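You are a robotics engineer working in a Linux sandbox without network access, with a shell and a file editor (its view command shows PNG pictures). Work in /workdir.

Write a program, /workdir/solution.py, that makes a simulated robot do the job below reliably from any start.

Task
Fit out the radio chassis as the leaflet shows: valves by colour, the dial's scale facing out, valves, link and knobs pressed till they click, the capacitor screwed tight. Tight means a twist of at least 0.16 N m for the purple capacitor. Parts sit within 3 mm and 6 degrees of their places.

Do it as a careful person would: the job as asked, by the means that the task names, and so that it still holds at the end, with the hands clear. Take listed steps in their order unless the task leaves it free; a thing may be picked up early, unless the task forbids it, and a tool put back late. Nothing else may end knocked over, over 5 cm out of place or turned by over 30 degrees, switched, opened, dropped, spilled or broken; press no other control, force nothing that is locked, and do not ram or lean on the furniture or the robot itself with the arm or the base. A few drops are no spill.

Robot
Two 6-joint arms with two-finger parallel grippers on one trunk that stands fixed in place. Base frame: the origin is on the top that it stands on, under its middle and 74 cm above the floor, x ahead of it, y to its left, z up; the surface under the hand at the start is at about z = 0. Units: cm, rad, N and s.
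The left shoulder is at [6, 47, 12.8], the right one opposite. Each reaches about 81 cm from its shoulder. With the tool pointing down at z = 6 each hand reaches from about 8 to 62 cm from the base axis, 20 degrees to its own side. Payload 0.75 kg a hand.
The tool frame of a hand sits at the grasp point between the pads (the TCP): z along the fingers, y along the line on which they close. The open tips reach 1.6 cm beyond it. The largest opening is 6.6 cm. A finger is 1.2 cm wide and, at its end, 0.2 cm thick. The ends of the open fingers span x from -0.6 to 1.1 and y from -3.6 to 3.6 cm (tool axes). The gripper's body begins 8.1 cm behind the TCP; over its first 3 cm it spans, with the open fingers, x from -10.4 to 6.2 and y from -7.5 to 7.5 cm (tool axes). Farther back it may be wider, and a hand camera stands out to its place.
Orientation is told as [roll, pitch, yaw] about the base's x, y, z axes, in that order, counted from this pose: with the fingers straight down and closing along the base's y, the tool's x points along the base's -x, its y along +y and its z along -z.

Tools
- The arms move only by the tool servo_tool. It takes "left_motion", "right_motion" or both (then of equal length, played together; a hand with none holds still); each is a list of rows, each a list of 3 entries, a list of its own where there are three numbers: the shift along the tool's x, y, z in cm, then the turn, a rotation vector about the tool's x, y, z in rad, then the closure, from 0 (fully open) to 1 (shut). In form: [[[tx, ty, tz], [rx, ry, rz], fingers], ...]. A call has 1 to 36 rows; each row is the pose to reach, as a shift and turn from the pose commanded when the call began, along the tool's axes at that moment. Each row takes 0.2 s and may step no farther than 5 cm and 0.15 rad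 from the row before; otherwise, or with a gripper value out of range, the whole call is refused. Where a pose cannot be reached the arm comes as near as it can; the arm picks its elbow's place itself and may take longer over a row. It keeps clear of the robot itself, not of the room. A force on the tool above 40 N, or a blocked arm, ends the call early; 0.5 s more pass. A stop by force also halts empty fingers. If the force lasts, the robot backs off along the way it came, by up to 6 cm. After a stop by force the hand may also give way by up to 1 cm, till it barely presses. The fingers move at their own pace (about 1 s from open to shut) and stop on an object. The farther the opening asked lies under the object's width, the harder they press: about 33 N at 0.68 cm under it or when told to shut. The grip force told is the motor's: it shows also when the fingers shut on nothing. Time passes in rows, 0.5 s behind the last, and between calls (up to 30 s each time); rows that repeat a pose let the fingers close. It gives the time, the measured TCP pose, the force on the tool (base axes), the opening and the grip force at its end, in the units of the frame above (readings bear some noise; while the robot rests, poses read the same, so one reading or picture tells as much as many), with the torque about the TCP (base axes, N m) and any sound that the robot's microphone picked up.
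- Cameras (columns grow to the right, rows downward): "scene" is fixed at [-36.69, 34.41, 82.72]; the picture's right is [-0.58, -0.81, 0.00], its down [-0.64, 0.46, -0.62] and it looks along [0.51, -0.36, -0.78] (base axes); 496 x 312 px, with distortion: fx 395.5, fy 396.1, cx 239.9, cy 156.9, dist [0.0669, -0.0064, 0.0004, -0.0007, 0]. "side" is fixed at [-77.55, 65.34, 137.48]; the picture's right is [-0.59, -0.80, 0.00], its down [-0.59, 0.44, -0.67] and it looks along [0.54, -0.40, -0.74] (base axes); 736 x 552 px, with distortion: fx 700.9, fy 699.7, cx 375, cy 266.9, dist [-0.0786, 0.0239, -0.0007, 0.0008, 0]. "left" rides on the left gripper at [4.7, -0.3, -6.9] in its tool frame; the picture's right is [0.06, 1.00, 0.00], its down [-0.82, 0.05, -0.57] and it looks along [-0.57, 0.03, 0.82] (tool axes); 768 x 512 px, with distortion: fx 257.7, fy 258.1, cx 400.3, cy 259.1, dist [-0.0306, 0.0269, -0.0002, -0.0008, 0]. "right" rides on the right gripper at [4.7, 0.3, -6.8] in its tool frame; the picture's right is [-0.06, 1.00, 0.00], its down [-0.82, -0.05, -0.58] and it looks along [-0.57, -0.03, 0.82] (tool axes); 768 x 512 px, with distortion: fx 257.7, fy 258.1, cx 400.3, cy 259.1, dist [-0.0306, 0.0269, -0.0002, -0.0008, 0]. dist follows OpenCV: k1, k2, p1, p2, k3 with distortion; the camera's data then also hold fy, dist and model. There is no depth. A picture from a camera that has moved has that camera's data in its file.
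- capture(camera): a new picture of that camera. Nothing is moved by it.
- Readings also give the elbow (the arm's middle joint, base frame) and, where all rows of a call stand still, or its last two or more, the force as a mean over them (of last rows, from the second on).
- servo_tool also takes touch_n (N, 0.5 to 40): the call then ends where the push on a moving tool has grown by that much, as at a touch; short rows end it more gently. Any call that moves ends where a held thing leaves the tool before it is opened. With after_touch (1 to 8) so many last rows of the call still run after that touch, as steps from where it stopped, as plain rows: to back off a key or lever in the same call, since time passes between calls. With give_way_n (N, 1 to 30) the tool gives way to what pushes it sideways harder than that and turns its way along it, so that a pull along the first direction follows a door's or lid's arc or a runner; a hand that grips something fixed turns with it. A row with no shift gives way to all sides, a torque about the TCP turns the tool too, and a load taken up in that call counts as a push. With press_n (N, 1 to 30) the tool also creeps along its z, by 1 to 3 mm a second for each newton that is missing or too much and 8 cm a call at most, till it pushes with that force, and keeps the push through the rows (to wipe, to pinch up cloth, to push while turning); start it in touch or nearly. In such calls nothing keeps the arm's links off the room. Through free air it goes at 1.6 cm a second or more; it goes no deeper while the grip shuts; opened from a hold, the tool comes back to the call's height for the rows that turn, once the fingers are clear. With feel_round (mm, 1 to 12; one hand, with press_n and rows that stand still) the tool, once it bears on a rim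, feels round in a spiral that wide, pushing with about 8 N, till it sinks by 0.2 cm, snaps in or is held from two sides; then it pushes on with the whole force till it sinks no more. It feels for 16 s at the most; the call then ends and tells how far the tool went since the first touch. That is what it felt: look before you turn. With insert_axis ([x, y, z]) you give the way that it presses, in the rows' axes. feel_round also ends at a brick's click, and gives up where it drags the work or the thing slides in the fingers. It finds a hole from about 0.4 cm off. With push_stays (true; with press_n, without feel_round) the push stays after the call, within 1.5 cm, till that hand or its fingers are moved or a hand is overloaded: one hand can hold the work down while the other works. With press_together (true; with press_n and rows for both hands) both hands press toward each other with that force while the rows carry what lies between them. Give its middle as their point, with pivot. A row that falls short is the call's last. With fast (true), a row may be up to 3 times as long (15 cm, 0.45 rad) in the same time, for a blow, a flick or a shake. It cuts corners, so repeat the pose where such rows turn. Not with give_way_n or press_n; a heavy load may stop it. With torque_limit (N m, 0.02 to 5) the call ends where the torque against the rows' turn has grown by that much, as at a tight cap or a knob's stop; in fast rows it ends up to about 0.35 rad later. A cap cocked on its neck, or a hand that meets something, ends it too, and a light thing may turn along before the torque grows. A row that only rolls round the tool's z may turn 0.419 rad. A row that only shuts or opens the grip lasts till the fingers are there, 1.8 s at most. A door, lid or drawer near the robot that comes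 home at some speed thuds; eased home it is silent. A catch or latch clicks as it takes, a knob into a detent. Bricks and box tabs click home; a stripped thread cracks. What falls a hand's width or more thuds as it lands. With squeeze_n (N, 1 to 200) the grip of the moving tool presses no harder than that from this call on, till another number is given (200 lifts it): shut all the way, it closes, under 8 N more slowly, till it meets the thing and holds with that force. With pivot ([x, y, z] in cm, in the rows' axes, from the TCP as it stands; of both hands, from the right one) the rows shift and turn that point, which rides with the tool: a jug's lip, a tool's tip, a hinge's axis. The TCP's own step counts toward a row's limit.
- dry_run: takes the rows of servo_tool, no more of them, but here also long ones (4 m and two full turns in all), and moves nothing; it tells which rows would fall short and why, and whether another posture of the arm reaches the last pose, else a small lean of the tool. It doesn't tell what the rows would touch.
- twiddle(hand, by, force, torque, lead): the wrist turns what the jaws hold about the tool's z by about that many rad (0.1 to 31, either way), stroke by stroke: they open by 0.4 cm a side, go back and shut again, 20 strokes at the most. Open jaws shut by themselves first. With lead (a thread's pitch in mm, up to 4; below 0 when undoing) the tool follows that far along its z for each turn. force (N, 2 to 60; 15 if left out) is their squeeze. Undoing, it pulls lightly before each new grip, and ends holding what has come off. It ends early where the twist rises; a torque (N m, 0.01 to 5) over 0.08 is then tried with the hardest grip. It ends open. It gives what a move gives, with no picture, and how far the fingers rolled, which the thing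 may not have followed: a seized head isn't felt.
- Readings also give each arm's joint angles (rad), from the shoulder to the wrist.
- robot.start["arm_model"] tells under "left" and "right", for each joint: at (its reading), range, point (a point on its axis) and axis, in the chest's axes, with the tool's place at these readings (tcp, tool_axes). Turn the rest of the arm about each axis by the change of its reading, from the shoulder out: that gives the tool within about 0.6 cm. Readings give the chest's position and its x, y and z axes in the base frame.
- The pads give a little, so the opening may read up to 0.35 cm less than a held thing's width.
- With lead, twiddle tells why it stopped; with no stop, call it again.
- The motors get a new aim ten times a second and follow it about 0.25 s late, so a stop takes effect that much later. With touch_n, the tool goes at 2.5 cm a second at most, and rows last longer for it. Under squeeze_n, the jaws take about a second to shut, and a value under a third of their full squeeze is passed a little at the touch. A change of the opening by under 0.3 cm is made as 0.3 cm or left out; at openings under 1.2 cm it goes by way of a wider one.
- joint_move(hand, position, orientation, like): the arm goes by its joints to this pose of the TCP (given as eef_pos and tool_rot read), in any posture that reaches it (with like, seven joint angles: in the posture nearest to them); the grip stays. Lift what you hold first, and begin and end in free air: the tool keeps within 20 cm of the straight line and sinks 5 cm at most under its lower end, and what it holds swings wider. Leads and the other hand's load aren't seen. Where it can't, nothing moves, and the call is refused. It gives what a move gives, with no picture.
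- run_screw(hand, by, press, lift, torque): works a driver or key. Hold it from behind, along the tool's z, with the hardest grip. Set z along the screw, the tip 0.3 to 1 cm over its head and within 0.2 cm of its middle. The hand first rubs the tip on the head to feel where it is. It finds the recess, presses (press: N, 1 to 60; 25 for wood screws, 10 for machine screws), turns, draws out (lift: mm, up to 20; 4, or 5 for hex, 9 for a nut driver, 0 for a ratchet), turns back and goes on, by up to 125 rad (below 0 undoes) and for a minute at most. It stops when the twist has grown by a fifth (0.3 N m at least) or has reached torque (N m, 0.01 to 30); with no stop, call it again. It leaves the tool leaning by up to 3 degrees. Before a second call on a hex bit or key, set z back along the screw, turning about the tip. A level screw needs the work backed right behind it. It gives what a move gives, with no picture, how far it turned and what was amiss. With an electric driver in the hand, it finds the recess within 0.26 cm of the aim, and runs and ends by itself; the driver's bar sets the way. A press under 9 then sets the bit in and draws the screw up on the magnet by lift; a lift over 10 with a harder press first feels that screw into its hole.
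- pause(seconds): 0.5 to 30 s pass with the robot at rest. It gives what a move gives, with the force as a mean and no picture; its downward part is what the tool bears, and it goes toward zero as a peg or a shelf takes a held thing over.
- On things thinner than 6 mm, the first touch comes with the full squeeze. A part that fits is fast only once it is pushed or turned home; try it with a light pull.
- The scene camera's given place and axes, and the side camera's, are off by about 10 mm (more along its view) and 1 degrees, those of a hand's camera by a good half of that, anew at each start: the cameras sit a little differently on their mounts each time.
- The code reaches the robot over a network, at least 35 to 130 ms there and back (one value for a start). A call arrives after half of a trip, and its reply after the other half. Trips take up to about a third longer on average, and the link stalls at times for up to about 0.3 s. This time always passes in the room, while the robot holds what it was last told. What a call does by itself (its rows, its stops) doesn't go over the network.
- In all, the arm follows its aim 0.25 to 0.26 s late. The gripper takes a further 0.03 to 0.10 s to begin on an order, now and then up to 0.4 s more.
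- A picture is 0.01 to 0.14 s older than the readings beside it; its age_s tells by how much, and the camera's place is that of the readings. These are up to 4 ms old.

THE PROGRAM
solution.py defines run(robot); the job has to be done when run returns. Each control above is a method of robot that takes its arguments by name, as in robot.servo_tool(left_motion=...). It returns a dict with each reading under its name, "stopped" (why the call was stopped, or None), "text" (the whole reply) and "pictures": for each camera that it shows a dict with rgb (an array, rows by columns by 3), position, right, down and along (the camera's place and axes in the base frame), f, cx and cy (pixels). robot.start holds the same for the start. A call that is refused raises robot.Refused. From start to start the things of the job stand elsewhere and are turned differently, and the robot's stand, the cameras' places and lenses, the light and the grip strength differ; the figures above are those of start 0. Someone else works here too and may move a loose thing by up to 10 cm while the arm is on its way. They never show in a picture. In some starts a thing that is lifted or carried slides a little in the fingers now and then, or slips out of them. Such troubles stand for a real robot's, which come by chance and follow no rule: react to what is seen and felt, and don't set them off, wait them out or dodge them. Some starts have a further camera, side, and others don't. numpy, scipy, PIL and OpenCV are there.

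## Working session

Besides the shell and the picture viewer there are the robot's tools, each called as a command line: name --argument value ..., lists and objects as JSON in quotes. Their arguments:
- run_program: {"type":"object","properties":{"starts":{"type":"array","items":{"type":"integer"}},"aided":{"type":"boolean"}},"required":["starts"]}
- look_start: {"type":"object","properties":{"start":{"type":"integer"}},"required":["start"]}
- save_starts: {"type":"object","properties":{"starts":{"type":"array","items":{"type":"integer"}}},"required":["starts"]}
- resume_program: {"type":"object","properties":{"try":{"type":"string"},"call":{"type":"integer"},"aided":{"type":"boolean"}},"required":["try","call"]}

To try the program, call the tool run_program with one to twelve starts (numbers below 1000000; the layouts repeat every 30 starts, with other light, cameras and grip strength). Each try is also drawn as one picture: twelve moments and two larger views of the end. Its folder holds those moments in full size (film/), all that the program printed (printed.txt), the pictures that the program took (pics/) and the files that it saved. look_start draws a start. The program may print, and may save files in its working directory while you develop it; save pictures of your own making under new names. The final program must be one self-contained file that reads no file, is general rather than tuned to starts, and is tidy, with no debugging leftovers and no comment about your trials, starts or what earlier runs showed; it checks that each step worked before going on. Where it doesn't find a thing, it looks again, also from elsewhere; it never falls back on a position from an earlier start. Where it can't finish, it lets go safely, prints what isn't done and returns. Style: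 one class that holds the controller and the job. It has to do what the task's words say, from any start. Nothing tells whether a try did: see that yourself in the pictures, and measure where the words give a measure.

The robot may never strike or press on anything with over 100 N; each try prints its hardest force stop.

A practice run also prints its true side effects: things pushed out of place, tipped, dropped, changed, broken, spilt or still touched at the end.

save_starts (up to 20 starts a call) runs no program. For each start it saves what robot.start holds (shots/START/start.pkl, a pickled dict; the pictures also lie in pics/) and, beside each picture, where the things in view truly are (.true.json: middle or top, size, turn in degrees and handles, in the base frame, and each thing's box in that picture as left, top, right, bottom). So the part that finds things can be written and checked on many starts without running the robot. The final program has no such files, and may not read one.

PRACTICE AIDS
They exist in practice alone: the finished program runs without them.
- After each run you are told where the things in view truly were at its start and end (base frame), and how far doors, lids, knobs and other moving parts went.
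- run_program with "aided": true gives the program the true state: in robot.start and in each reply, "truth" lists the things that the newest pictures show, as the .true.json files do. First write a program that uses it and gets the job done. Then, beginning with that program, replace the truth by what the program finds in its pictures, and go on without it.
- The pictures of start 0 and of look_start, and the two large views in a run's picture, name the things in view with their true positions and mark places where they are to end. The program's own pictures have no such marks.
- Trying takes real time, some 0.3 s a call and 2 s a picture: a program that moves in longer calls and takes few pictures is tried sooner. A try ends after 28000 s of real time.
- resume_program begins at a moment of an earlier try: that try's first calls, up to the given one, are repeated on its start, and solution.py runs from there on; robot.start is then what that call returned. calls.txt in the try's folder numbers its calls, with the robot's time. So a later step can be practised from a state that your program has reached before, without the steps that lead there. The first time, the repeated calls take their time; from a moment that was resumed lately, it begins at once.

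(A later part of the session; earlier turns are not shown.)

View /workdir/v/a.png

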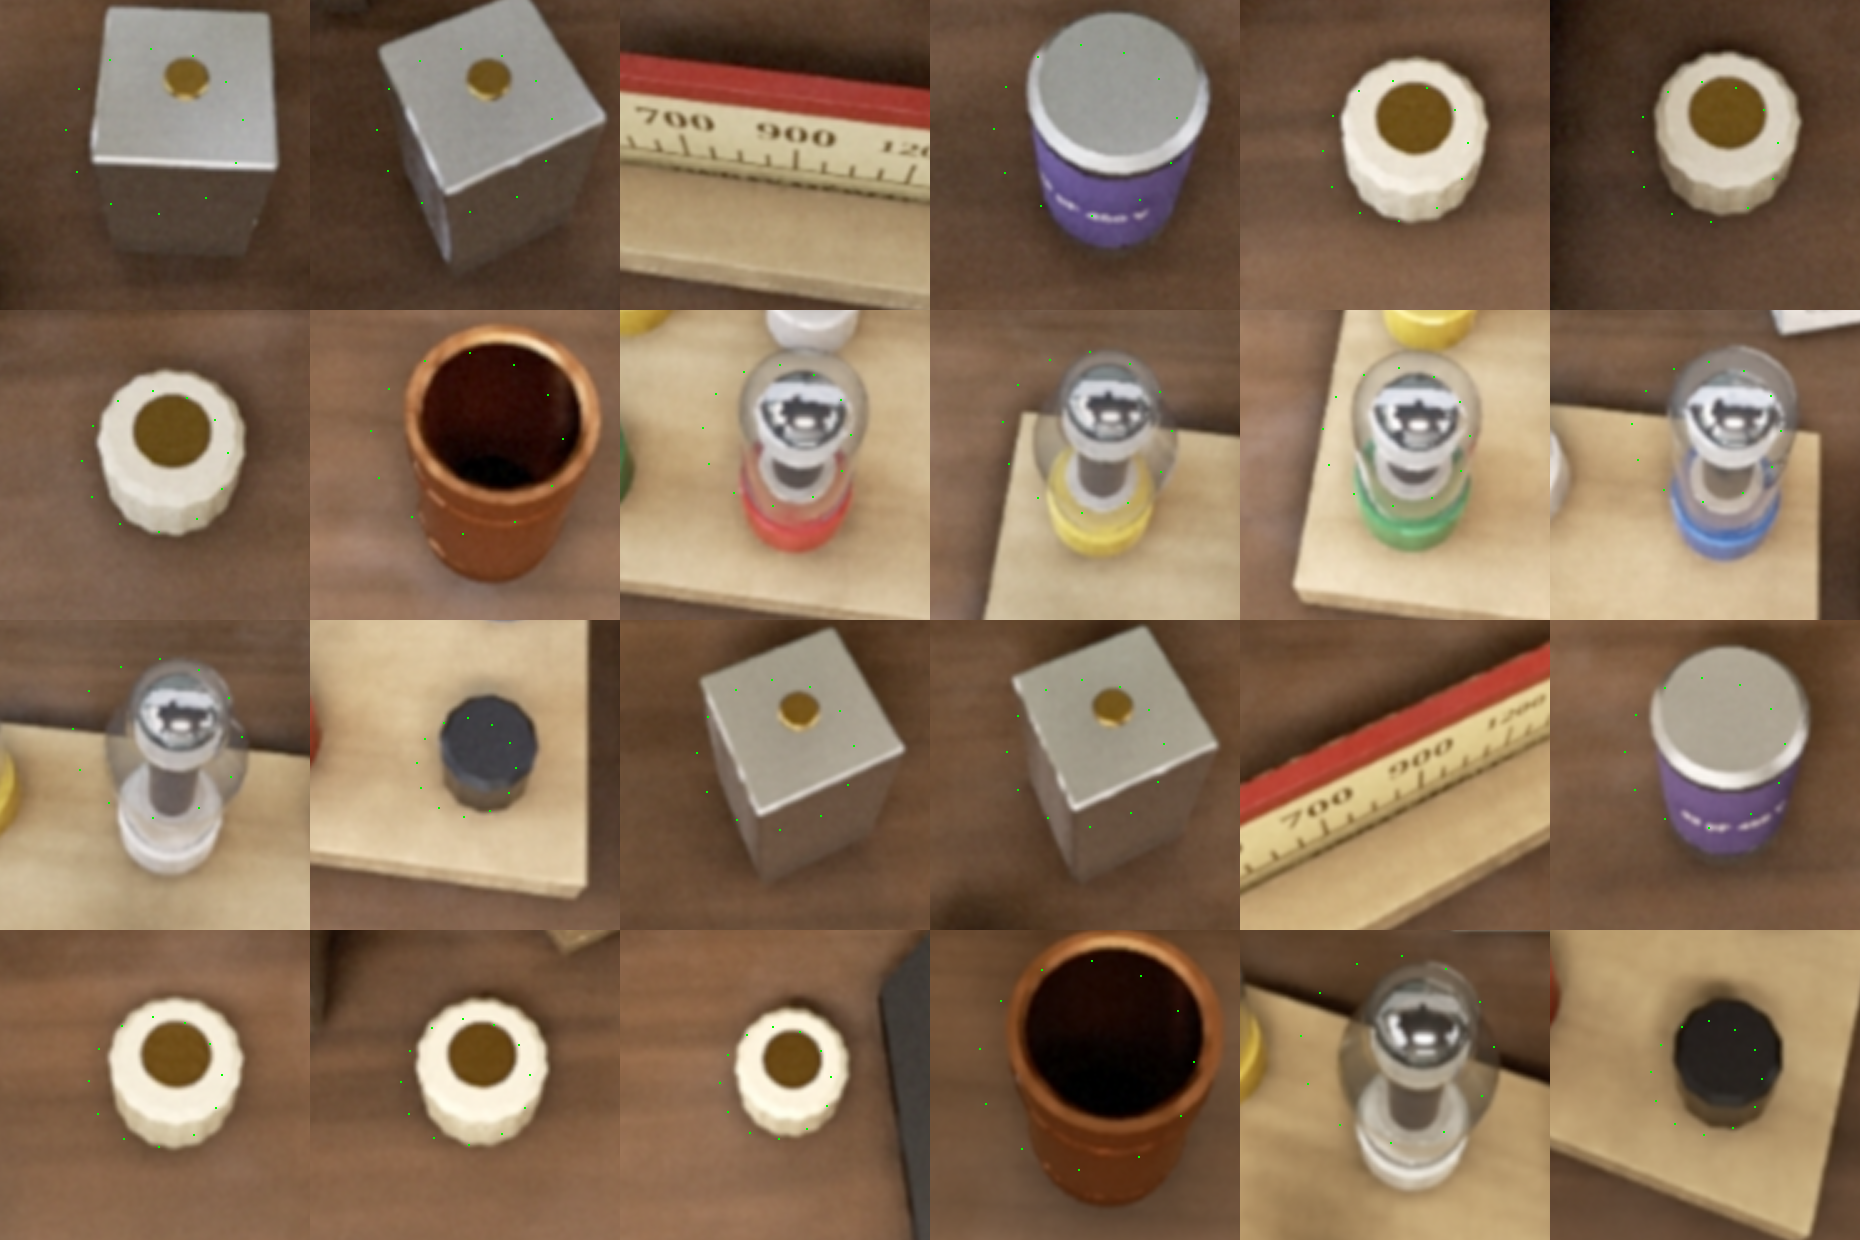

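```bash
cd /workdir; ls; ls dev runs; wc -l dev/*.py solution.py; cat solution.py
```

```text
dev
pics
runs
shots
solution.py
start0
v
dev:
__pycache__
ba0.py
ba1.py
ba2.py
ca.py
cam.py
cl.py
core.py
e2.py
elev.py
fi.py
fi2.py
fr.py
fr2.py
g.npy
h.py
kin.py
mont.py
rec.py
views.pkl
vis.py

runs:
003_start3
004_start0
005_start0
005_start1
005_start2
006_start0
006_start2
007_start0
007_start21
007_start23
007_start25
007_start3
007_start5
   26 dev/ba0.py
   44 dev/ba1.py
   21 dev/ba2.py
   16 dev/ca.py
   20 dev/cam.py
   23 dev/cl.py
  485 dev/core.py
   18 dev/e2.py
   24 dev/elev.py
   13 dev/fi.py
   42 dev/fi2.py
   21 dev/fr.py
   17 dev/fr2.py
   39 dev/h.py
   45 dev/kin.py
   13 dev/mont.py
   19 dev/rec.py
   62 dev/vis.py
   29 solution.py
  977 total
import sys; sys.path.insert(0,'/workdir/dev')
from core import *; from rec import *
def run(robot):
    r=Rec(robot); s=RadioFitter(r); t0=time.time()
    R,L=s.arms['right'],s.arms['left']
    def keep(p,tag,**k): r.note(tag=tag,pose=p.pose,cam=s.camera(p.arm),gap=p.gap,base=s.base,hand=p.arm.hand,**k)
    s.park(L)
    truth={}
    for arm in (R,L):
        ps=s.learn_arm(arm,arm is R)
        say(arm.hand,'base',six(s.base),'cam',arm.camera_shift*[1,1,1,57,57,57],'err',arm.errors[:9]*57,arm.errors[9:],[(p.fit.hits,round(p.fit.share,2)) for p in ps if hasattr(p,'fit')])
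        for x,y in ((28,28),(16,28),(5,26)):
            s.swing(arm,s.base@tool((x,arm.side*y,22),0,-0.2)); p=s.snap(arm); ok=s.sight_chassis(p,1.5); keep(p,'survey')
            if ok: say('survey',p.fit.hits,p.fit.values*[1,1,1,57,57,57]); s.calibrate(arm)
        for e in [r.start]+[r.capture(camera=c) for c in ('scene','side') if c in r.start['pictures']]:
            for t in e.get('truth',[]): truth[(t['name'],tuple(t['centre']))]=t
        ch=[t for t in truth.values() if 'chassis' in t['name']]
        r.note(tag='truth',things=list(truth.values()))
        for t in truth.values():
            n=t['name']
            if any(k in n for k in ('chassis','leaflet','block','speaker')) or (t['centre'][1]>5)!=(arm is L): continue
            g=s.base@tool((t['centre'][0],t['centre'][1],max(t['foot_top_z'][1]+4,12 if 'link' in n else 8)),0)
            try:
                s.swing(arm,shifted(g,(0,0,max(0,15-g[2,3])))); rep=s.move(arm,g); m=six(inverse(g)@s.where(arm))
                p=s.snap(arm); keep(p,'close',thing=t); say(n,m*[1,1,1,57,57,57],rep['stopped'])
                s.move(arm,shifted(s.where(arm),(0,0,max(0.1,15-g[2,3]))))
            except Trouble as e: say(n,e)
        s.park(arm)
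    say(time.time()-t0,time.process_time())
```

```bash
cd /workdir; cat dev/core.py
```

```text
"""Fits out a radio chassis with two light arms and their hand cameras.

Lengths are in cm. Unless told otherwise, poses are 4x4 matrices in the chassis's frame: the
origin is on the table under its middle, x points to its back, y to its left and z up.
"""
import itertools
from types import SimpleNamespace

import cv2
import numpy as np
from scipy.optimize import least_squares
from scipy.spatial.transform import Rotation

UP = np.array([0.0, 0.0, 1.0])
DOWN = np.diag([-1.0, 1.0, -1.0])          # the tool's axes with the fingers straight down
JOINTS = [0, 1, 3, 4, 5, 6]                # the readings that belong to real joints
DEAD_BAND = np.array([2, 8, 8, 2, 2, 2.5]) * 1e-3
OPEN = 6.6
LUMA = np.array([0.299, 0.587, 0.114])

DECK = 4.5
SOCKETS = {"red": (0.4, 12.4), "yellow": (0.4, 6.2), "green": (0.4, 0.0), "blue": (0.4, -6.2),
           "white": (0.4, -12.4), "link": (6.8, -5.4)}
COILS = [(6.8, 12.8), (6.8, 6.6)]
STUD = (6.8, 0.4)
SPINDLES = [(-6.2, -3.0), (-6.2, -8.2), (-6.2, -13.4)]
SLOT = (-6.6, 8.2)
# Colour steps are differences of log RGB, so that neither light nor colour cast changes them.
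RING_STEPS = {"red": (-0.33, -0.95, -0.87), "yellow": (0.0, -0.17, -1.0), "green": (-0.82, -0.44, -0.73),
              "blue": (-0.96, -0.51, 0.15), "white": (0.4, 0.43, 0.55), "link": (-1.2, -1.2, -1.1)}
# A finger's outline as its camera sees it (tool axes, y counted from the pad).
FINGER = np.array([[2.02, 2.89, -4.44], [0.91, 0.02, 1.65], [-0.09, -0.02, 1.55], [-3.5, 0.93, -7.51]])


class Trouble(Exception):
    """A step did not work."""


def frame(place=(0, 0, 0), axes=np.eye(3)):
    pose = np.eye(4)
    pose[:3, :3], pose[:3, 3] = axes, place
    return pose


def spin(vector):
    return cv2.Rodrigues(np.asarray(vector, float))[0]


def step(six):
    return frame(six[:3], spin(six[3:]))


def six(pose):
    return np.r_[pose[:3, 3], Rotation.from_matrix(pose[:3, :3]).as_rotvec()]


def inverse(pose):
    return frame(-pose[:3, 3] @ pose[:3, :3], pose[:3, :3].T)


def apply(pose, points):
    return np.asarray(points, float) @ pose[:3, :3].T + pose[:3, 3]


def shifted(pose, shift):
    return frame(shift) @ pose


def upright(x, y, z, yaw=0.0):
    return frame((x, y, z), spin((0, 0, yaw)))


def tool(place, yaw=0.0, lean=0.0):
    """A tool pose. With a positive lean the fingers point ahead and the camera is on the low side."""
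    return frame(place, spin((0, 0, yaw)) @ spin((0, -lean, 0)) @ DOWN)


def grid(*axes):
    return np.stack(np.meshgrid(*axes, indexing="ij"), -1).reshape(-1, len(axes))


# Outlines are rows of: point (3), direction (3), colour step from right to left (3), weight.

def edges(points, directions, colour=None, weight=1.0):
    rows = np.empty((len(points), 10))
    rows[:, :3], rows[:, 3:6], rows[:, 9] = points, directions, weight
    rows[:, 6:9] = np.nan if colour is None else colour
    return rows


def circle(centre, radius, count, colour=None, weight=1.0):
    angle = np.arange(count) * 2 * np.pi / count
    out = np.c_[np.cos(angle), np.sin(angle), 0 * angle]
    return edges(np.asarray(centre) + radius * out, np.cross(UP, out), colour, weight)


def line(start, end, count, colour=None, weight=1.0):
    start, way = np.asarray(start, float), np.subtract(end, start)
    along = (np.arange(count)[:, None] + 1) / (count + 1)
    return edges(start + along * way, way / np.linalg.norm(way), colour, weight)


def chassis_outline(eye):
    rows = []
    for name, place in SOCKETS.items():
        ring = circle((*place, DECK + 0.1), 2.35, 48, RING_STEPS[name], 0.3 if name == "yellow" else 1)
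        top = ring[:, :3] + (eye - ring[:, :3]) * 1.4 / (eye[2] - DECK)
        rows.append(ring[np.linalg.norm(top[:, :2] - place, axis=1) > 1.65])
    rows.append(circle((*STUD, DECK + 0.1), 1.19, 24, (-1.2, -1.5, -1.7)))
    rows += [circle((*place, DECK + 0.25), 0.73, 10, (-0.25, -0.45, -1.0), 0.3) for place in SPINDLES]
    return np.vstack(rows)


def finger_outline(gap):
    rows = []
    for side in (1, -1):
        corners = ((FINGER + (0, gap / 2, 0)) * (1, side, 1))[::side]
        for start, end in zip(corners, corners[1:]):
            rows.append(line(start, end, 4 + int(3 * np.linalg.norm(end - start)), (-1.3, -1.2, -1.1)))
    return np.vstack(rows)


def develop(shot):
    """A picture without lens distortion, ready for measuring."""
    focal = np.array([shot["f"], shot.get("fy", shot["f"])])
    centre = np.array([shot["cx"], shot["cy"]])
    matrix = np.array([[focal[0], 0, centre[0]], [0, focal[1], centre[1]], [0, 0, 1]])
    height, width = shot["rgb"].shape[:2]
    across, down = cv2.initUndistortRectifyMap(matrix, np.array(shot.get("dist", [0] * 5), float), None,
                                               matrix, (width, height), cv2.CV_32FC1)
    rgb = cv2.remap(np.ascontiguousarray(shot["rgb"]), across, down, cv2.INTER_CUBIC)
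    left, _, right = np.linalg.svd(np.array([shot["right"], shot["down"], shot["along"]]).T)
    clear = (across > 2) & (across < width - 3) & (down > 2) & (down < height - 3)
    return SimpleNamespace(rgb=cv2.GaussianBlur(rgb.astype(np.float32), (0, 0), 0.7), focal=focal, centre=centre,
                           clear=clear.astype(np.uint8), told=frame(shot["position"], left @ right))


def pixels(picture, points):
    """Where points given in the camera's axes lie in its picture."""
    return points[..., :2] / np.maximum(points[..., 2:], 0.3) * picture.focal + picture.centre


def sample(image, where):
    flat = np.clip(where, -9, 4000).astype(np.float32).reshape(-1, 2)
    padded = np.concatenate([flat, np.zeros((-len(flat) % 1024 + 1024, 2), np.float32)]).reshape(-1, 1024, 2)
    values = cv2.remap(image, padded, None, cv2.INTER_LINEAR).reshape(-1, *image.shape[2:])
    return values[:len(flat)].reshape(*where.shape[:-1], *image.shape[2:])


def find_edges(picture, pose, rows, reach):
    """Seeks each outline point across its edge. pose leads into the camera's axes."""
    at = pixels(picture, apply(pose, rows[:, :3]))
    along = pixels(picture, apply(pose, rows[:, :3] + 0.01 * rows[:, 3:6])) - at
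    along /= np.linalg.norm(along, axis=1, keepdims=True) + 1e-12
    across = np.c_[along[:, 1], -along[:, 0]]
    offsets = np.arange(-reach - 2, reach + 2.01, 0.5)
    probes = at[:, None] + offsets[:, None] * across[:, None]
    values = sum(sample(picture.rgb, probes + k * along[:, None]) for k in (-1, 0, 1)) / 3
    logs, luma = np.log(values + 8), values @ LUMA
    slope = (luma[:, 5:-3] - luma[:, 3:-5]) * np.sign(luma[:, 8:] - luma[:, :-8])
    wanted = rows[:, None, 6:9]
    miss = np.linalg.norm(logs[:, 8:] - logs[:, :-8] - wanted, axis=2) / np.linalg.norm(wanted, axis=2)
    near = np.exp(-0.5 * (offsets[4:-4] / reach) ** 2)
    merit = slope * np.clip(2 * (0.85 - np.nan_to_num(miss)), 0, 1) * near
    merit = merit[:, 1:-1] * (slope[:, 1:-1] >= slope[:, 2:]) * (slope[:, 1:-1] >= slope[:, :-2])
    index, best = np.arange(len(rows)), merit.argmax(1)
    before, peak, after = (slope[index, best + k] for k in range(3))
    fine = np.clip(0.5 * (before - after) / np.minimum(before - 2 * peak + after, -1e-6), -1, 1)
    found = at + (offsets[best + 5] + 0.5 * fine)[:, None] * across
    seen = sample(picture.clear, at) > 0
    return found, across, seen, seen & (merit[index, best] > 2.0) & (sample(picture.clear, found) > 0)


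def fit_outline(picture, outline, pose_of, spread, reaches=(6, 4, 3, 2, 2)):
    """Fits the parameters of pose_of (thing to camera), each expected within its spread of zero."""
    spread = np.asarray(spread, float)
    values = np.zeros(len(spread))
    for reach in reaches:
        rows = outline(inverse(pose_of(values))[:3, 3])
        found, across, seen, good = find_edges(picture, pose_of(values), rows, reach)

        def misses(at):
            return ((pixels(picture, apply(pose_of(at), rows[:, :3])) - found) * across).sum(1)

        slopes = np.array([misses(values + 1e-4 * e) - misses(values) for e in np.eye(len(values))]).T / 1e-4
        for _ in range(6):
            miss = misses(values)
            weight = good * rows[:, 9] / (1 + (miss / max(reach / 4, 0.6)) ** 2) ** 2
            information = slopes.T @ (weight[:, None] * slopes)
            values = values - np.linalg.solve(information + np.diag(spread ** -2),
                                              slopes.T @ (weight * miss) + values / spread ** 2)
    hits = good & (abs(misses(values)) < 1)
    return SimpleNamespace(values=values, information=information, hits=int(hits.sum()),
                           share=hits.sum() / max(seen.sum(), 1))


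class RadioFitter:
    def __init__(self, robot):
        self.robot = robot
        self.state = robot.start
        self.base = frame((-20, 0, 0))      # the robot's base; set when the chassis is found
        self.arms = {hand: self.new_arm(hand) for hand in ("right", "left")}

    # ---- the arms' model

    def new_arm(self, hand):
        start = self.robot.start
        model, chest = start["arm_model"][hand], np.array(start["chest position"])
        axes = np.array(model["axis"])[JOINTS]
        left, _, right = np.linalg.svd(np.array(model["tool_axes"]).T)
        arm = SimpleNamespace(hand=hand, side=1 if hand == "left" else -1, at=np.array(model["at"])[JOINTS],
                              axes=axes / np.linalg.norm(axes, axis=1, keepdims=True),
                              points=np.array(model["point"])[JOINTS] + chest,
                              limits=np.array(model["range"])[JOINTS],
                              tcp=frame(np.array(model["tcp"]) + chest, left @ right),
                              errors=np.zeros(12), camera_shift=np.zeros(6), sightings=[],
                              wind=np.zeros(6), closure=0.0)
        arm.mount = inverse(self.read_pose(arm)) @ develop(start["pictures"][hand]).told
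        return arm

    def read_pose(self, arm):
        axes = Rotation.from_euler("xyz", self.state[arm.hand + "_tool_rot"]).as_matrix() @ DOWN
        return frame(self.state[arm.hand + "_eef_pos"], axes)

    def joints(self, arm):
        """Joint angles that give the pose as read, which is told more finely than they are."""
        return self.solve(arm, self.read_pose(arm), np.array(self.state[arm.hand + "_joint angles"])[JOINTS])

    def forward(self, arm, angles):
        """The tool's pose in the base frame, its Jacobian, and the joints' places."""
        pose, axes, points = np.eye(4), [], []
        for axis, point, angle in zip(arm.axes, arm.points, angles - arm.at):
            axes.append(pose[:3, :3] @ axis)
            points.append(apply(pose, point))
            turn = spin(axis * angle)
            pose = pose @ frame(point - turn @ point, turn)
        pose, axes, points = pose @ arm.tcp, np.array(axes), np.array(points)
        return pose, np.r_[np.cross(axes, pose[:3, 3] - points).T, axes.T], points

    def solve(self, arm, goal, angles):
        """Joint angles for a pose in the base frame, or None."""
        for _ in range(25):
            pose, jacobian, _ = self.forward(arm, angles)
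            miss = np.r_[goal[:3, 3] - pose[:3, 3], cv2.Rodrigues(goal[:3, :3] @ pose[:3, :3].T)[0].ravel()]
            change = np.linalg.lstsq(jacobian, miss, rcond=1e-5)[0]
            angles = angles + change / max(1, abs(change).max() / 0.5)
            if abs(change).max() < 2e-4:
                return angles
        return None

    def bend(self, arm, angles, errors):
        """How far the true joints lie from their readings: a fixed offset and a sag under gravity."""
        _, jacobian, points = self.forward(arm, angles)
        lever = np.cross(points[5] - points, -UP) * jacobian[3:].T / 30
        return errors[:6] + lever.sum(1) * np.array([0, errors[6], errors[7], 0, errors[8], 0])

    def true_pose(self, arm, angles, errors=None):
        errors = arm.errors if errors is None else errors
        return shifted(self.base @ self.forward(arm, angles + self.bend(arm, angles, errors))[0], errors[9:])

    def where(self, arm):
        return self.true_pose(arm, self.joints(arm))

    def angles_for(self, arm, goal, near=None):
        """The joint readings at which the tool truly is at goal, or None if it is out of reach."""
        goal = inverse(self.base) @ shifted(goal, -arm.errors[9:])
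        if near is None:
            out = goal[:2, 3] - arm.points[0][:2]
            swing = np.arctan2(out[1], out[0]) * arm.axes[0][2]
            roll = swing - np.arctan2(-goal[0, 1], goal[1, 1]) * arm.axes[0][2]
            near = np.array([swing, 0.2, 1.4, 0, 1.5, (roll + np.pi) % (2 * np.pi) - np.pi])
        angles = self.solve(arm, goal, near)
        if angles is None:
            return None
        angles = angles - self.bend(arm, angles, arm.errors)
        return angles if ((angles > arm.limits[:, 0] + 0.03) & (angles < arm.limits[:, 1] - 0.03)).all() else None

    # ---- moving

    def call(self, name, **arguments):
        reply = getattr(self.robot, name)(**arguments)
        if "left_eef_pos" in reply:
            self.state = reply
        return reply

    def gap(self, arm):
        return self.state[arm.hand + "_finger_gap"]

    def play(self, arm, path, **options):
        """Follows joint angles row by row, leading each joint by its friction's dead band."""
        before = last = self.joints(arm)
        wind = arm.wind
        origin = previous = self.forward(arm, before + wind)[0]
        rows = []
        for angles in path:
            moving = abs(angles - last) > 8e-4
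            wind = np.where(moving, np.sign(angles - last) * DEAD_BAND, wind)
            last = np.where(moving, angles, last)
            pose = self.forward(arm, last + wind)[0]
            way = six(inverse(previous) @ pose)
            parts = int(max(np.linalg.norm(way[:3]) / 4.5, np.linalg.norm(way[3:]) / 0.145)) + 1
            rows += [previous @ step(way * (k + 1) / parts) for k in range(parts)]
            previous = pose
        while rows:
            count = next((k for k, pose in enumerate(rows[:36])
                          if np.linalg.norm(six(inverse(origin) @ pose)[3:]) > 2.8), 36)
            batch, rows = rows[:count], rows[count:]
            motion = [[way[:3].tolist(), way[3:].tolist(), arm.closure]
                      for way in (six(inverse(origin) @ pose) for pose in batch)]
            reply = self.call("servo_tool", **{arm.hand + "_motion": motion}, **options)
            origin = batch[-1]
            if reply["stopped"]:
                arm.wind = np.zeros(6)
                return reply
        arm.wind = np.clip(last + wind - self.joints(arm), -DEAD_BAND, DEAD_BAND)
        return reply

    def straight(self, arm, start, goal, angles, stride):
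        way = np.r_[goal[:3, 3] - start[:3, 3], six(goal @ inverse(start))[3:]]
        count = int(max(np.linalg.norm(way[:3]) / stride, np.linalg.norm(way[3:]) / 0.1)) + 1
        path = []
        for share in np.arange(1, count + 1) / count:
            pose = frame(start[:3, 3] + share * way[:3], spin(share * way[3:]) @ start[:3, :3])
            angles = self.angles_for(arm, pose, angles)
            if angles is None:
                raise Trouble("the way is out of reach")
            path.append(angles)
        return path

    def move(self, arm, *goals, stride=1.5, **options):
        """Goes through the goals on straight lines."""
        start, path = self.where(arm), [self.joints(arm)]
        for goal in goals:
            path += self.straight(arm, start, goal, path[-1], stride)
            start = goal
        return self.play(arm, path[1:], **options)

    def settle(self, arm, goal, within=0.07, tries=4):
        for _ in range(tries):
            miss = six(inverse(goal) @ self.where(arm))
            if np.linalg.norm(miss[:2]) < within and abs(miss[2]) < 2 * within and abs(miss[3:]).max() < within / 6:
                return
            self.move(arm, goal)

    def swing(self, arm, goal):
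        """Goes to goal on an arc round the shoulder, so that the wrist never winds past its stops."""
        first, last = self.joints(arm), self.angles_for(arm, goal)
        if last is None:
            raise Trouble("the place is out of reach")
        start = self.where(arm)
        count = int(max(np.linalg.norm(goal[:3, 3] - start[:3, 3]) / 3, abs(last - first).max() / 0.12)) + 2
        path = []
        for share in (1 - np.cos(np.pi * np.arange(1, count + 1) / count)) / 4 + np.arange(1, count + 1) / count / 2:
            angles = first + share * (last - first)
            pose = self.true_pose(arm, angles)
            dip = start[2, 3] + share * (goal[2, 3] - start[2, 3]) - pose[2, 3]
            raised = self.angles_for(arm, shifted(pose, dip * UP), angles)
            path.append(angles if raised is None else raised)
        return self.play(arm, path)

    def grip(self, arm, gap, **options):
        arm.closure = float(np.clip(1 - gap / OPEN, 0, 1))
        return self.call("servo_tool", **{arm.hand + "_motion": [[[0, 0, 0], [0, 0, 0], arm.closure]] * 2}, **options)

    # ---- seeing

    def snap(self, arm):
        """A picture from the hand's camera, with that camera's pose as the arm's model gives it."""
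        picture = develop(self.call("capture", camera=arm.hand)["pictures"][arm.hand])
        near = self.joints(arm)
        picture.angles = self.solve(arm, picture.told @ inverse(arm.mount), near)
        picture.arm, picture.gap = arm, self.gap(arm)
        picture.whole = picture.clear
        self.aim(picture)
        return picture

    def camera(self, arm):
        return arm.mount @ step(arm.camera_shift)

    def aim(self, picture):
        """Sets the picture's pose and blanks out the fingers."""
        arm = picture.arm
        picture.pose = self.true_pose(arm, picture.angles) @ self.camera(arm)
        picture.clear = picture.whole.copy()
        for side in (1, -1):
            corners = np.vstack([FINGER, [[-3.5, 12, -7.5], [2.6, 12, -5.5]]]) + (0, picture.gap / 2, 0)
            outline = pixels(picture, apply(inverse(self.camera(arm)), corners * (1, side, 1))).astype(np.int32)
            cv2.fillPoly(picture.clear, [outline], 0)
            cv2.polylines(picture.clear, [outline], True, 0, 5)

    def sight_chassis(self, picture, slack=1.0):
        """Corrects the picture's pose by the chassis's rings, and keeps it for the arm's calibration."""
        guess = picture.pose
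        pivot = picture.pose @ inverse(self.camera(picture.arm))
        fit = fit_outline(picture, chassis_outline, lambda v: inverse(pivot @ step(v) @ inverse(pivot) @ guess),
                          slack * np.array([0.15, 0.15, 0.15, 0.006, 0.006, 0.006]),
                          (6, 4, 3, 2, 2) if slack < 2 else (14, 10, 6, 4, 3, 2, 2))
        if fit.hits < 25 or fit.share < 0.2:
            return False
        picture.pose = pivot @ step(fit.values) @ inverse(pivot) @ guess
        wobble = np.diag(np.array([0.05, 0.05, 0.05, 0.002, 0.002, 0.002]) ** 2)
        doubt = np.linalg.inv(fit.information + np.diag([1, 1, 1, 400, 400, 400]) * 0.1) + wobble
        picture.arm.sightings.append((picture.angles, picture.pose, np.linalg.cholesky(np.linalg.inv(doubt)).T))
        picture.fit = fit
        return True

    def calibrate(self, arm):
        """Fits the arm's errors to all its sightings of the chassis."""
        back = inverse(self.camera(arm))
        spread = np.array([0.02, 0.012, 0.012, 0.04, 0.03, 0.07, 0.004, 0.004, 0.004, 1.0, 1.0, 0.2])

        def misses(errors):
            return np.concatenate([weight @ six(inverse(pose @ back) @ self.true_pose(arm, angles, errors))
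                                   for angles, pose, weight in arm.sightings] + [errors / spread])

        arm.errors = least_squares(misses, arm.errors, x_scale=spread, loss="soft_l1", f_scale=2, max_nfev=6).x

    def calibrate_camera(self, arm, pictures):
        """Finds the camera's true place on the hand from the outline of the open fingers."""
        mean = SimpleNamespace(**vars(pictures[0]))
        mean.rgb, mean.clear = np.mean([picture.rgb for picture in pictures], 0), mean.whole
        rows = finger_outline(mean.gap)
        shifts = grid(np.arange(-1.6, 1.7, 0.1), np.arange(-1.6, 1.7, 0.1), np.arange(-2.4, 2.5, 0.15))
        points = apply(inverse(arm.mount), rows[:, :3])
        inward = np.cross(rows[:, 3:6] @ arm.mount[:3, :3], points)
        inward *= 0.1 / np.linalg.norm(inward, axis=1, keepdims=True)
        logs = np.log(mean.rgb @ LUMA + 8).astype(np.float32)
        inside, outside = (sample(logs, pixels(mean, points + k * inward - shifts[:, None])) for k in (1, -1))
        first = np.r_[shifts[np.minimum(outside - inside, 0.8).sum(1).argmax()], 0, 0, 0]
        fit = fit_outline(mean, lambda eye: rows, lambda v: inverse(arm.mount @ step(first + v)),
                          [0.5, 0.5, 0.5, 0.005, 0.005, 0.005])
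        if fit.share < 0.5:
            raise Trouble("the fingers are not seen")
        arm.camera_shift = first + fit.values

    def find_chassis(self, picture):
        """Searches the picture for the row of coloured rings; gives how the chassis lies from its guess."""
        rows = np.vstack([circle((*place, DECK), 2.35, 10, RING_STEPS[name]) for name, place in SOCKETS.items()])
        inward = 0.45 * np.cross(UP, rows[:, 3:6])
        logs, places = np.log(picture.rgb + 8), grid(np.arange(-12, 12, 0.5), np.arange(-18, 18, 0.5), [0])
        best = (0, None)
        for yaw, rise in itertools.product(np.arange(-0.24, 0.25, 0.04), (-1, 0, 1)):
            turned = upright(0, 0, rise, yaw)
            inner, outer = (pixels(picture, apply(inverse(picture.pose), apply(turned, rows[:, :3] + k * inward)
                                                  + places[:, None])) for k in (1, -1))
            miss = np.linalg.norm(sample(logs, inner) - sample(logs, outer) - rows[:, 6:9], axis=2)
            match = np.clip(0.7 - miss / np.linalg.norm(rows[:, 6:9], axis=1), 0, 1) * sample(picture.clear, inner)
            score = np.sqrt(match.reshape(len(places), len(SOCKETS), -1).mean(2)).mean(1)
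            if score.max() > best[0]:
                best = (score.max(), shifted(turned, places[score.argmax()]))
        return best[1] if best[0] > 0.3 else None

    def learn_arm(self, arm, first):
        """Looks at the chassis from several sides, to learn where it stands and how the arm errs."""
        side, pictures = arm.side, []
        for x, y in ((18, 12), (24, 20), (14, 4), (26, 6)):
            self.swing(arm, self.base @ tool((x, side * y, 23), 0, -0.25))
            pictures.append(self.snap(arm))
            found = self.find_chassis(pictures[-1])
            if found is not None:
                break
        else:
            raise Trouble("the chassis is not found")
        if first:
            self.base = inverse(frame(found[:3, 3] * (1, 1, 0))) @ self.base
            found = frame(found[:3, 3] * UP, found[:3, :3])
            self.aim(pictures[-1])
        pictures[-1].pose = inverse(found) @ pictures[-1].pose
        self.sight_chassis(pictures[-1], 10)
        self.calibrate(arm)
        middle = self.base[1, 3]
        for x, y, z, yaw, lean in ((-3, 16, 17, -0.7, -0.1), (2, 5, 16, 0.6, -0.2), (-2, 3, 14, 0, 0.1),
                                   (3, 12, 22, -1.2, -0.1), (-1, 22, 19, -0.3, -0.35)):
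            self.swing(arm, tool((x, side * y + middle * (0.6 if side * middle > 0 else 0), z), side * yaw, lean))
            pictures.append(self.snap(arm))
            if self.sight_chassis(pictures[-1], 5):
                self.calibrate(arm)
        self.calibrate_camera(arm, pictures)
        if len(arm.sightings) < 3:
            raise Trouble("the chassis is seen too seldom to calibrate the arm")
        self.calibrate(arm)
        return pictures

    def park(self, arm):
        self.swing(arm, self.base @ tool((22, arm.side * 36, 24)))
```

```bash
cd /workdir; cat dev/rec.py dev/h.py dev/cl.py dev/mont.py
```

```text
"""recording wrapper for development"""
import pickle, cv2, time, numpy as np
class Rec:
    def __init__(s,robot):
        s.r=robot; s.Refused=robot.Refused; s.start=robot.start; s.n=0; s.rec('start',{},robot.start)
    def rec(s,name,kw,rep):
        e={k:v for k,v in rep.items() if k!='pictures'}
        e['pictures']={c:{**p,'rgb':cv2.imencode('.png',p['rgb'][...,::-1])[1]} for c,p in (rep.get('pictures') or {}).items()}
        e['call']=name; e['kw']=kw; e['n']=s.n
        with open('log.pkl','ab') as f: pickle.dump(e,f)
    def note(s,**kw):
        with open('log.pkl','ab') as f: pickle.dump(dict(call='note',n=s.n,pictures={},**kw),f)
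    def __getattr__(s,name):
        def f(**kw):
            rep=getattr(s.r,name)(**kw); s.n+=1; s.rec(name,kw,rep); return rep
        return f
def say(*a):
    np.set_printoptions(suppress=True,precision=2,linewidth=200)
    with open('say.txt','a') as f: print(*a,file=f)
"""experiment harness"""
import numpy as np, json, time, pickle, cv2
from scipy.spatial.transform import Rotation as Rot
R0=np.diag([-1.,1,-1])
def Rof(rpy): return Rot.from_euler('xyz',rpy).as_matrix()@R0
def Rypr(yaw,pitch=0,roll=0): return Rot.from_euler('ZYX',[yaw,pitch,roll]).as_matrix()@R0
class H:
    def __init__(s,robot):
        s.r=robot; s.last=robot.start; s.log=[]; s.g={'left':0,'right':0}; s.n=0
        s.rec('start',{},robot.start)
    def rec(s,name,kw,rep):
        e={k:v for k,v in rep.items() if k!='pictures'}
        e['pictures']={c:{**p,'rgb':cv2.imencode('.png',p['rgb'][...,::-1])[1]} for c,p in rep.get('pictures',{}).items()}
        e['call']=name; e['kw']=kw
        with open('log.pkl','ab') as f: pickle.dump(e,f)
    def call(s,name,**kw):
        rep=getattr(s.r,name)(**kw); s.rec(name,kw,rep); s.n+=1
        if 'left_eef_pos' in rep: s.last=rep
        return rep
    def pose(s,h): return np.array(s.last[h+'_eef_pos']),Rof(s.last[h+'_tool_rot'])
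    def go(s,h,p,R,g=None,step=3,hold=0,**kw):
        if g is None: g=s.g[h]
        s.g[h]=g
        P,Q=s.pose(h)
        d=Q.T@(np.array(p)-P); w=Rot.from_matrix(Q.T@R).as_rotvec()
        n=int(max(np.linalg.norm(d)/step,np.linalg.norm(w)/0.13))+1
        rows=[[list(d*(i+1)/n),list(w*(i+1)/n),g] for i in range(n)]
        rows+=[rows[-1]]*hold
        rep=s.call('servo_tool',**{h+'_motion':rows},**kw)
        if rep['stopped']: print('STOPPED',rep['stopped'])
        return rep
    def cap(s,c): return s.call('capture',camera=c)
def load(run):
    out=[]
    with open(run+'/log.pkl','rb') as f:
        while True:
            try: out.append(pickle.load(f))
            except EOFError: return out
def img(p): return cv2.imdecode(p['rgb'],1)
import sys,glob; sys.path.insert(0,'/workdir/dev')
from h import load; import core; from core import *; from mont import mont
np.set_printoptions(suppress=True,precision=2,linewidth=200)
def shots(run,tags):
    L=load(run); out=[]
    for i,e in enumerate(L):
        if e['call']=='note' and e['tag'] in tags:
            c=[x for x in L[:i] if x['call']=='capture' and e['hand'] in x['pictures']][-1]['pictures'][e['hand']]
            p=develop({**c,'rgb':cv2.imdecode(c['rgb'],1)[...,::-1]}); p.pose=e['pose']; p.e=e; p.whole=p.clear.copy()
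            for side in (1,-1):
                corners = np.vstack([FINGER, [[-3.5, 12, -7.5], [2.6, 12, -5.5]]]) + (0, e['gap'] / 2, 0)
                o = pixels(p, apply(inverse(e['cam']), corners * (1, side, 1))).astype(np.int32)
                cv2.fillPoly(p.clear, [o], 0); cv2.polylines(p.clear, [o], True, 0, 5)
            out.append(p)
    return out
def show(p,X,half=70,k=2.5,rows=None,pose=None,gam=.8):
    u=pixels(p,apply(inverse(p.pose),X)); M=np.array([[-k,0,k*(half+u[0])],[0,-k,k*(half+u[1])]])
    o=cv2.warpAffine(p.rgb,M,(int(2*half*k),)*2,flags=cv2.INTER_CUBIC); o=np.ascontiguousarray((255*(np.clip(o,0,255)/255)**gam).astype(np.uint8)[...,::-1])
    if rows is not None:
        for q in pixels(p,apply(inverse(p.pose)@(np.eye(4) if pose is None else pose),rows[:,:3])):
            x,y=(M@[*q,1]).round().astype(int)
            if 0<=x<o.shape[1]-1 and 0<=y<o.shape[0]-1: o[y:y+2,x:x+2]=(0,255,0)
    return o
import sys,cv2,numpy as np
def mont(files,out,cols=3,scale=1.0,labels=None):
    ims=[cv2.imread(f) if isinstance(f,str) else f for f in files]
    h=max(i.shape[0] for i in ims); w=max(i.shape[1] for i in ims)
    rows=(len(ims)+cols-1)//cols
    M=np.zeros((rows*h,cols*w,3),np.uint8)
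    for k,i in enumerate(ims):
        r,c=divmod(k,cols); M[r*h:r*h+i.shape[0],c*w:c*w+i.shape[1]]=i
        if labels: cv2.putText(M,str(labels[k]),(c*w+4,r*h+18),0,0.6,(0,255,255),2)
    if scale!=1: M=cv2.resize(M,None,fx=scale,fy=scale,interpolation=cv2.INTER_AREA if scale<1 else cv2.INTER_CUBIC)
    cv2.imwrite(out,M)
if __name__=='__main__':
    mont(sys.argv[4:],sys.argv[1],int(sys.argv[2]),float(sys.argv[3]),labels=[f.split('/')[-1][:-4] if 'shots' not in f else f.split('/')[1] for f in sys.argv[4:]])
```

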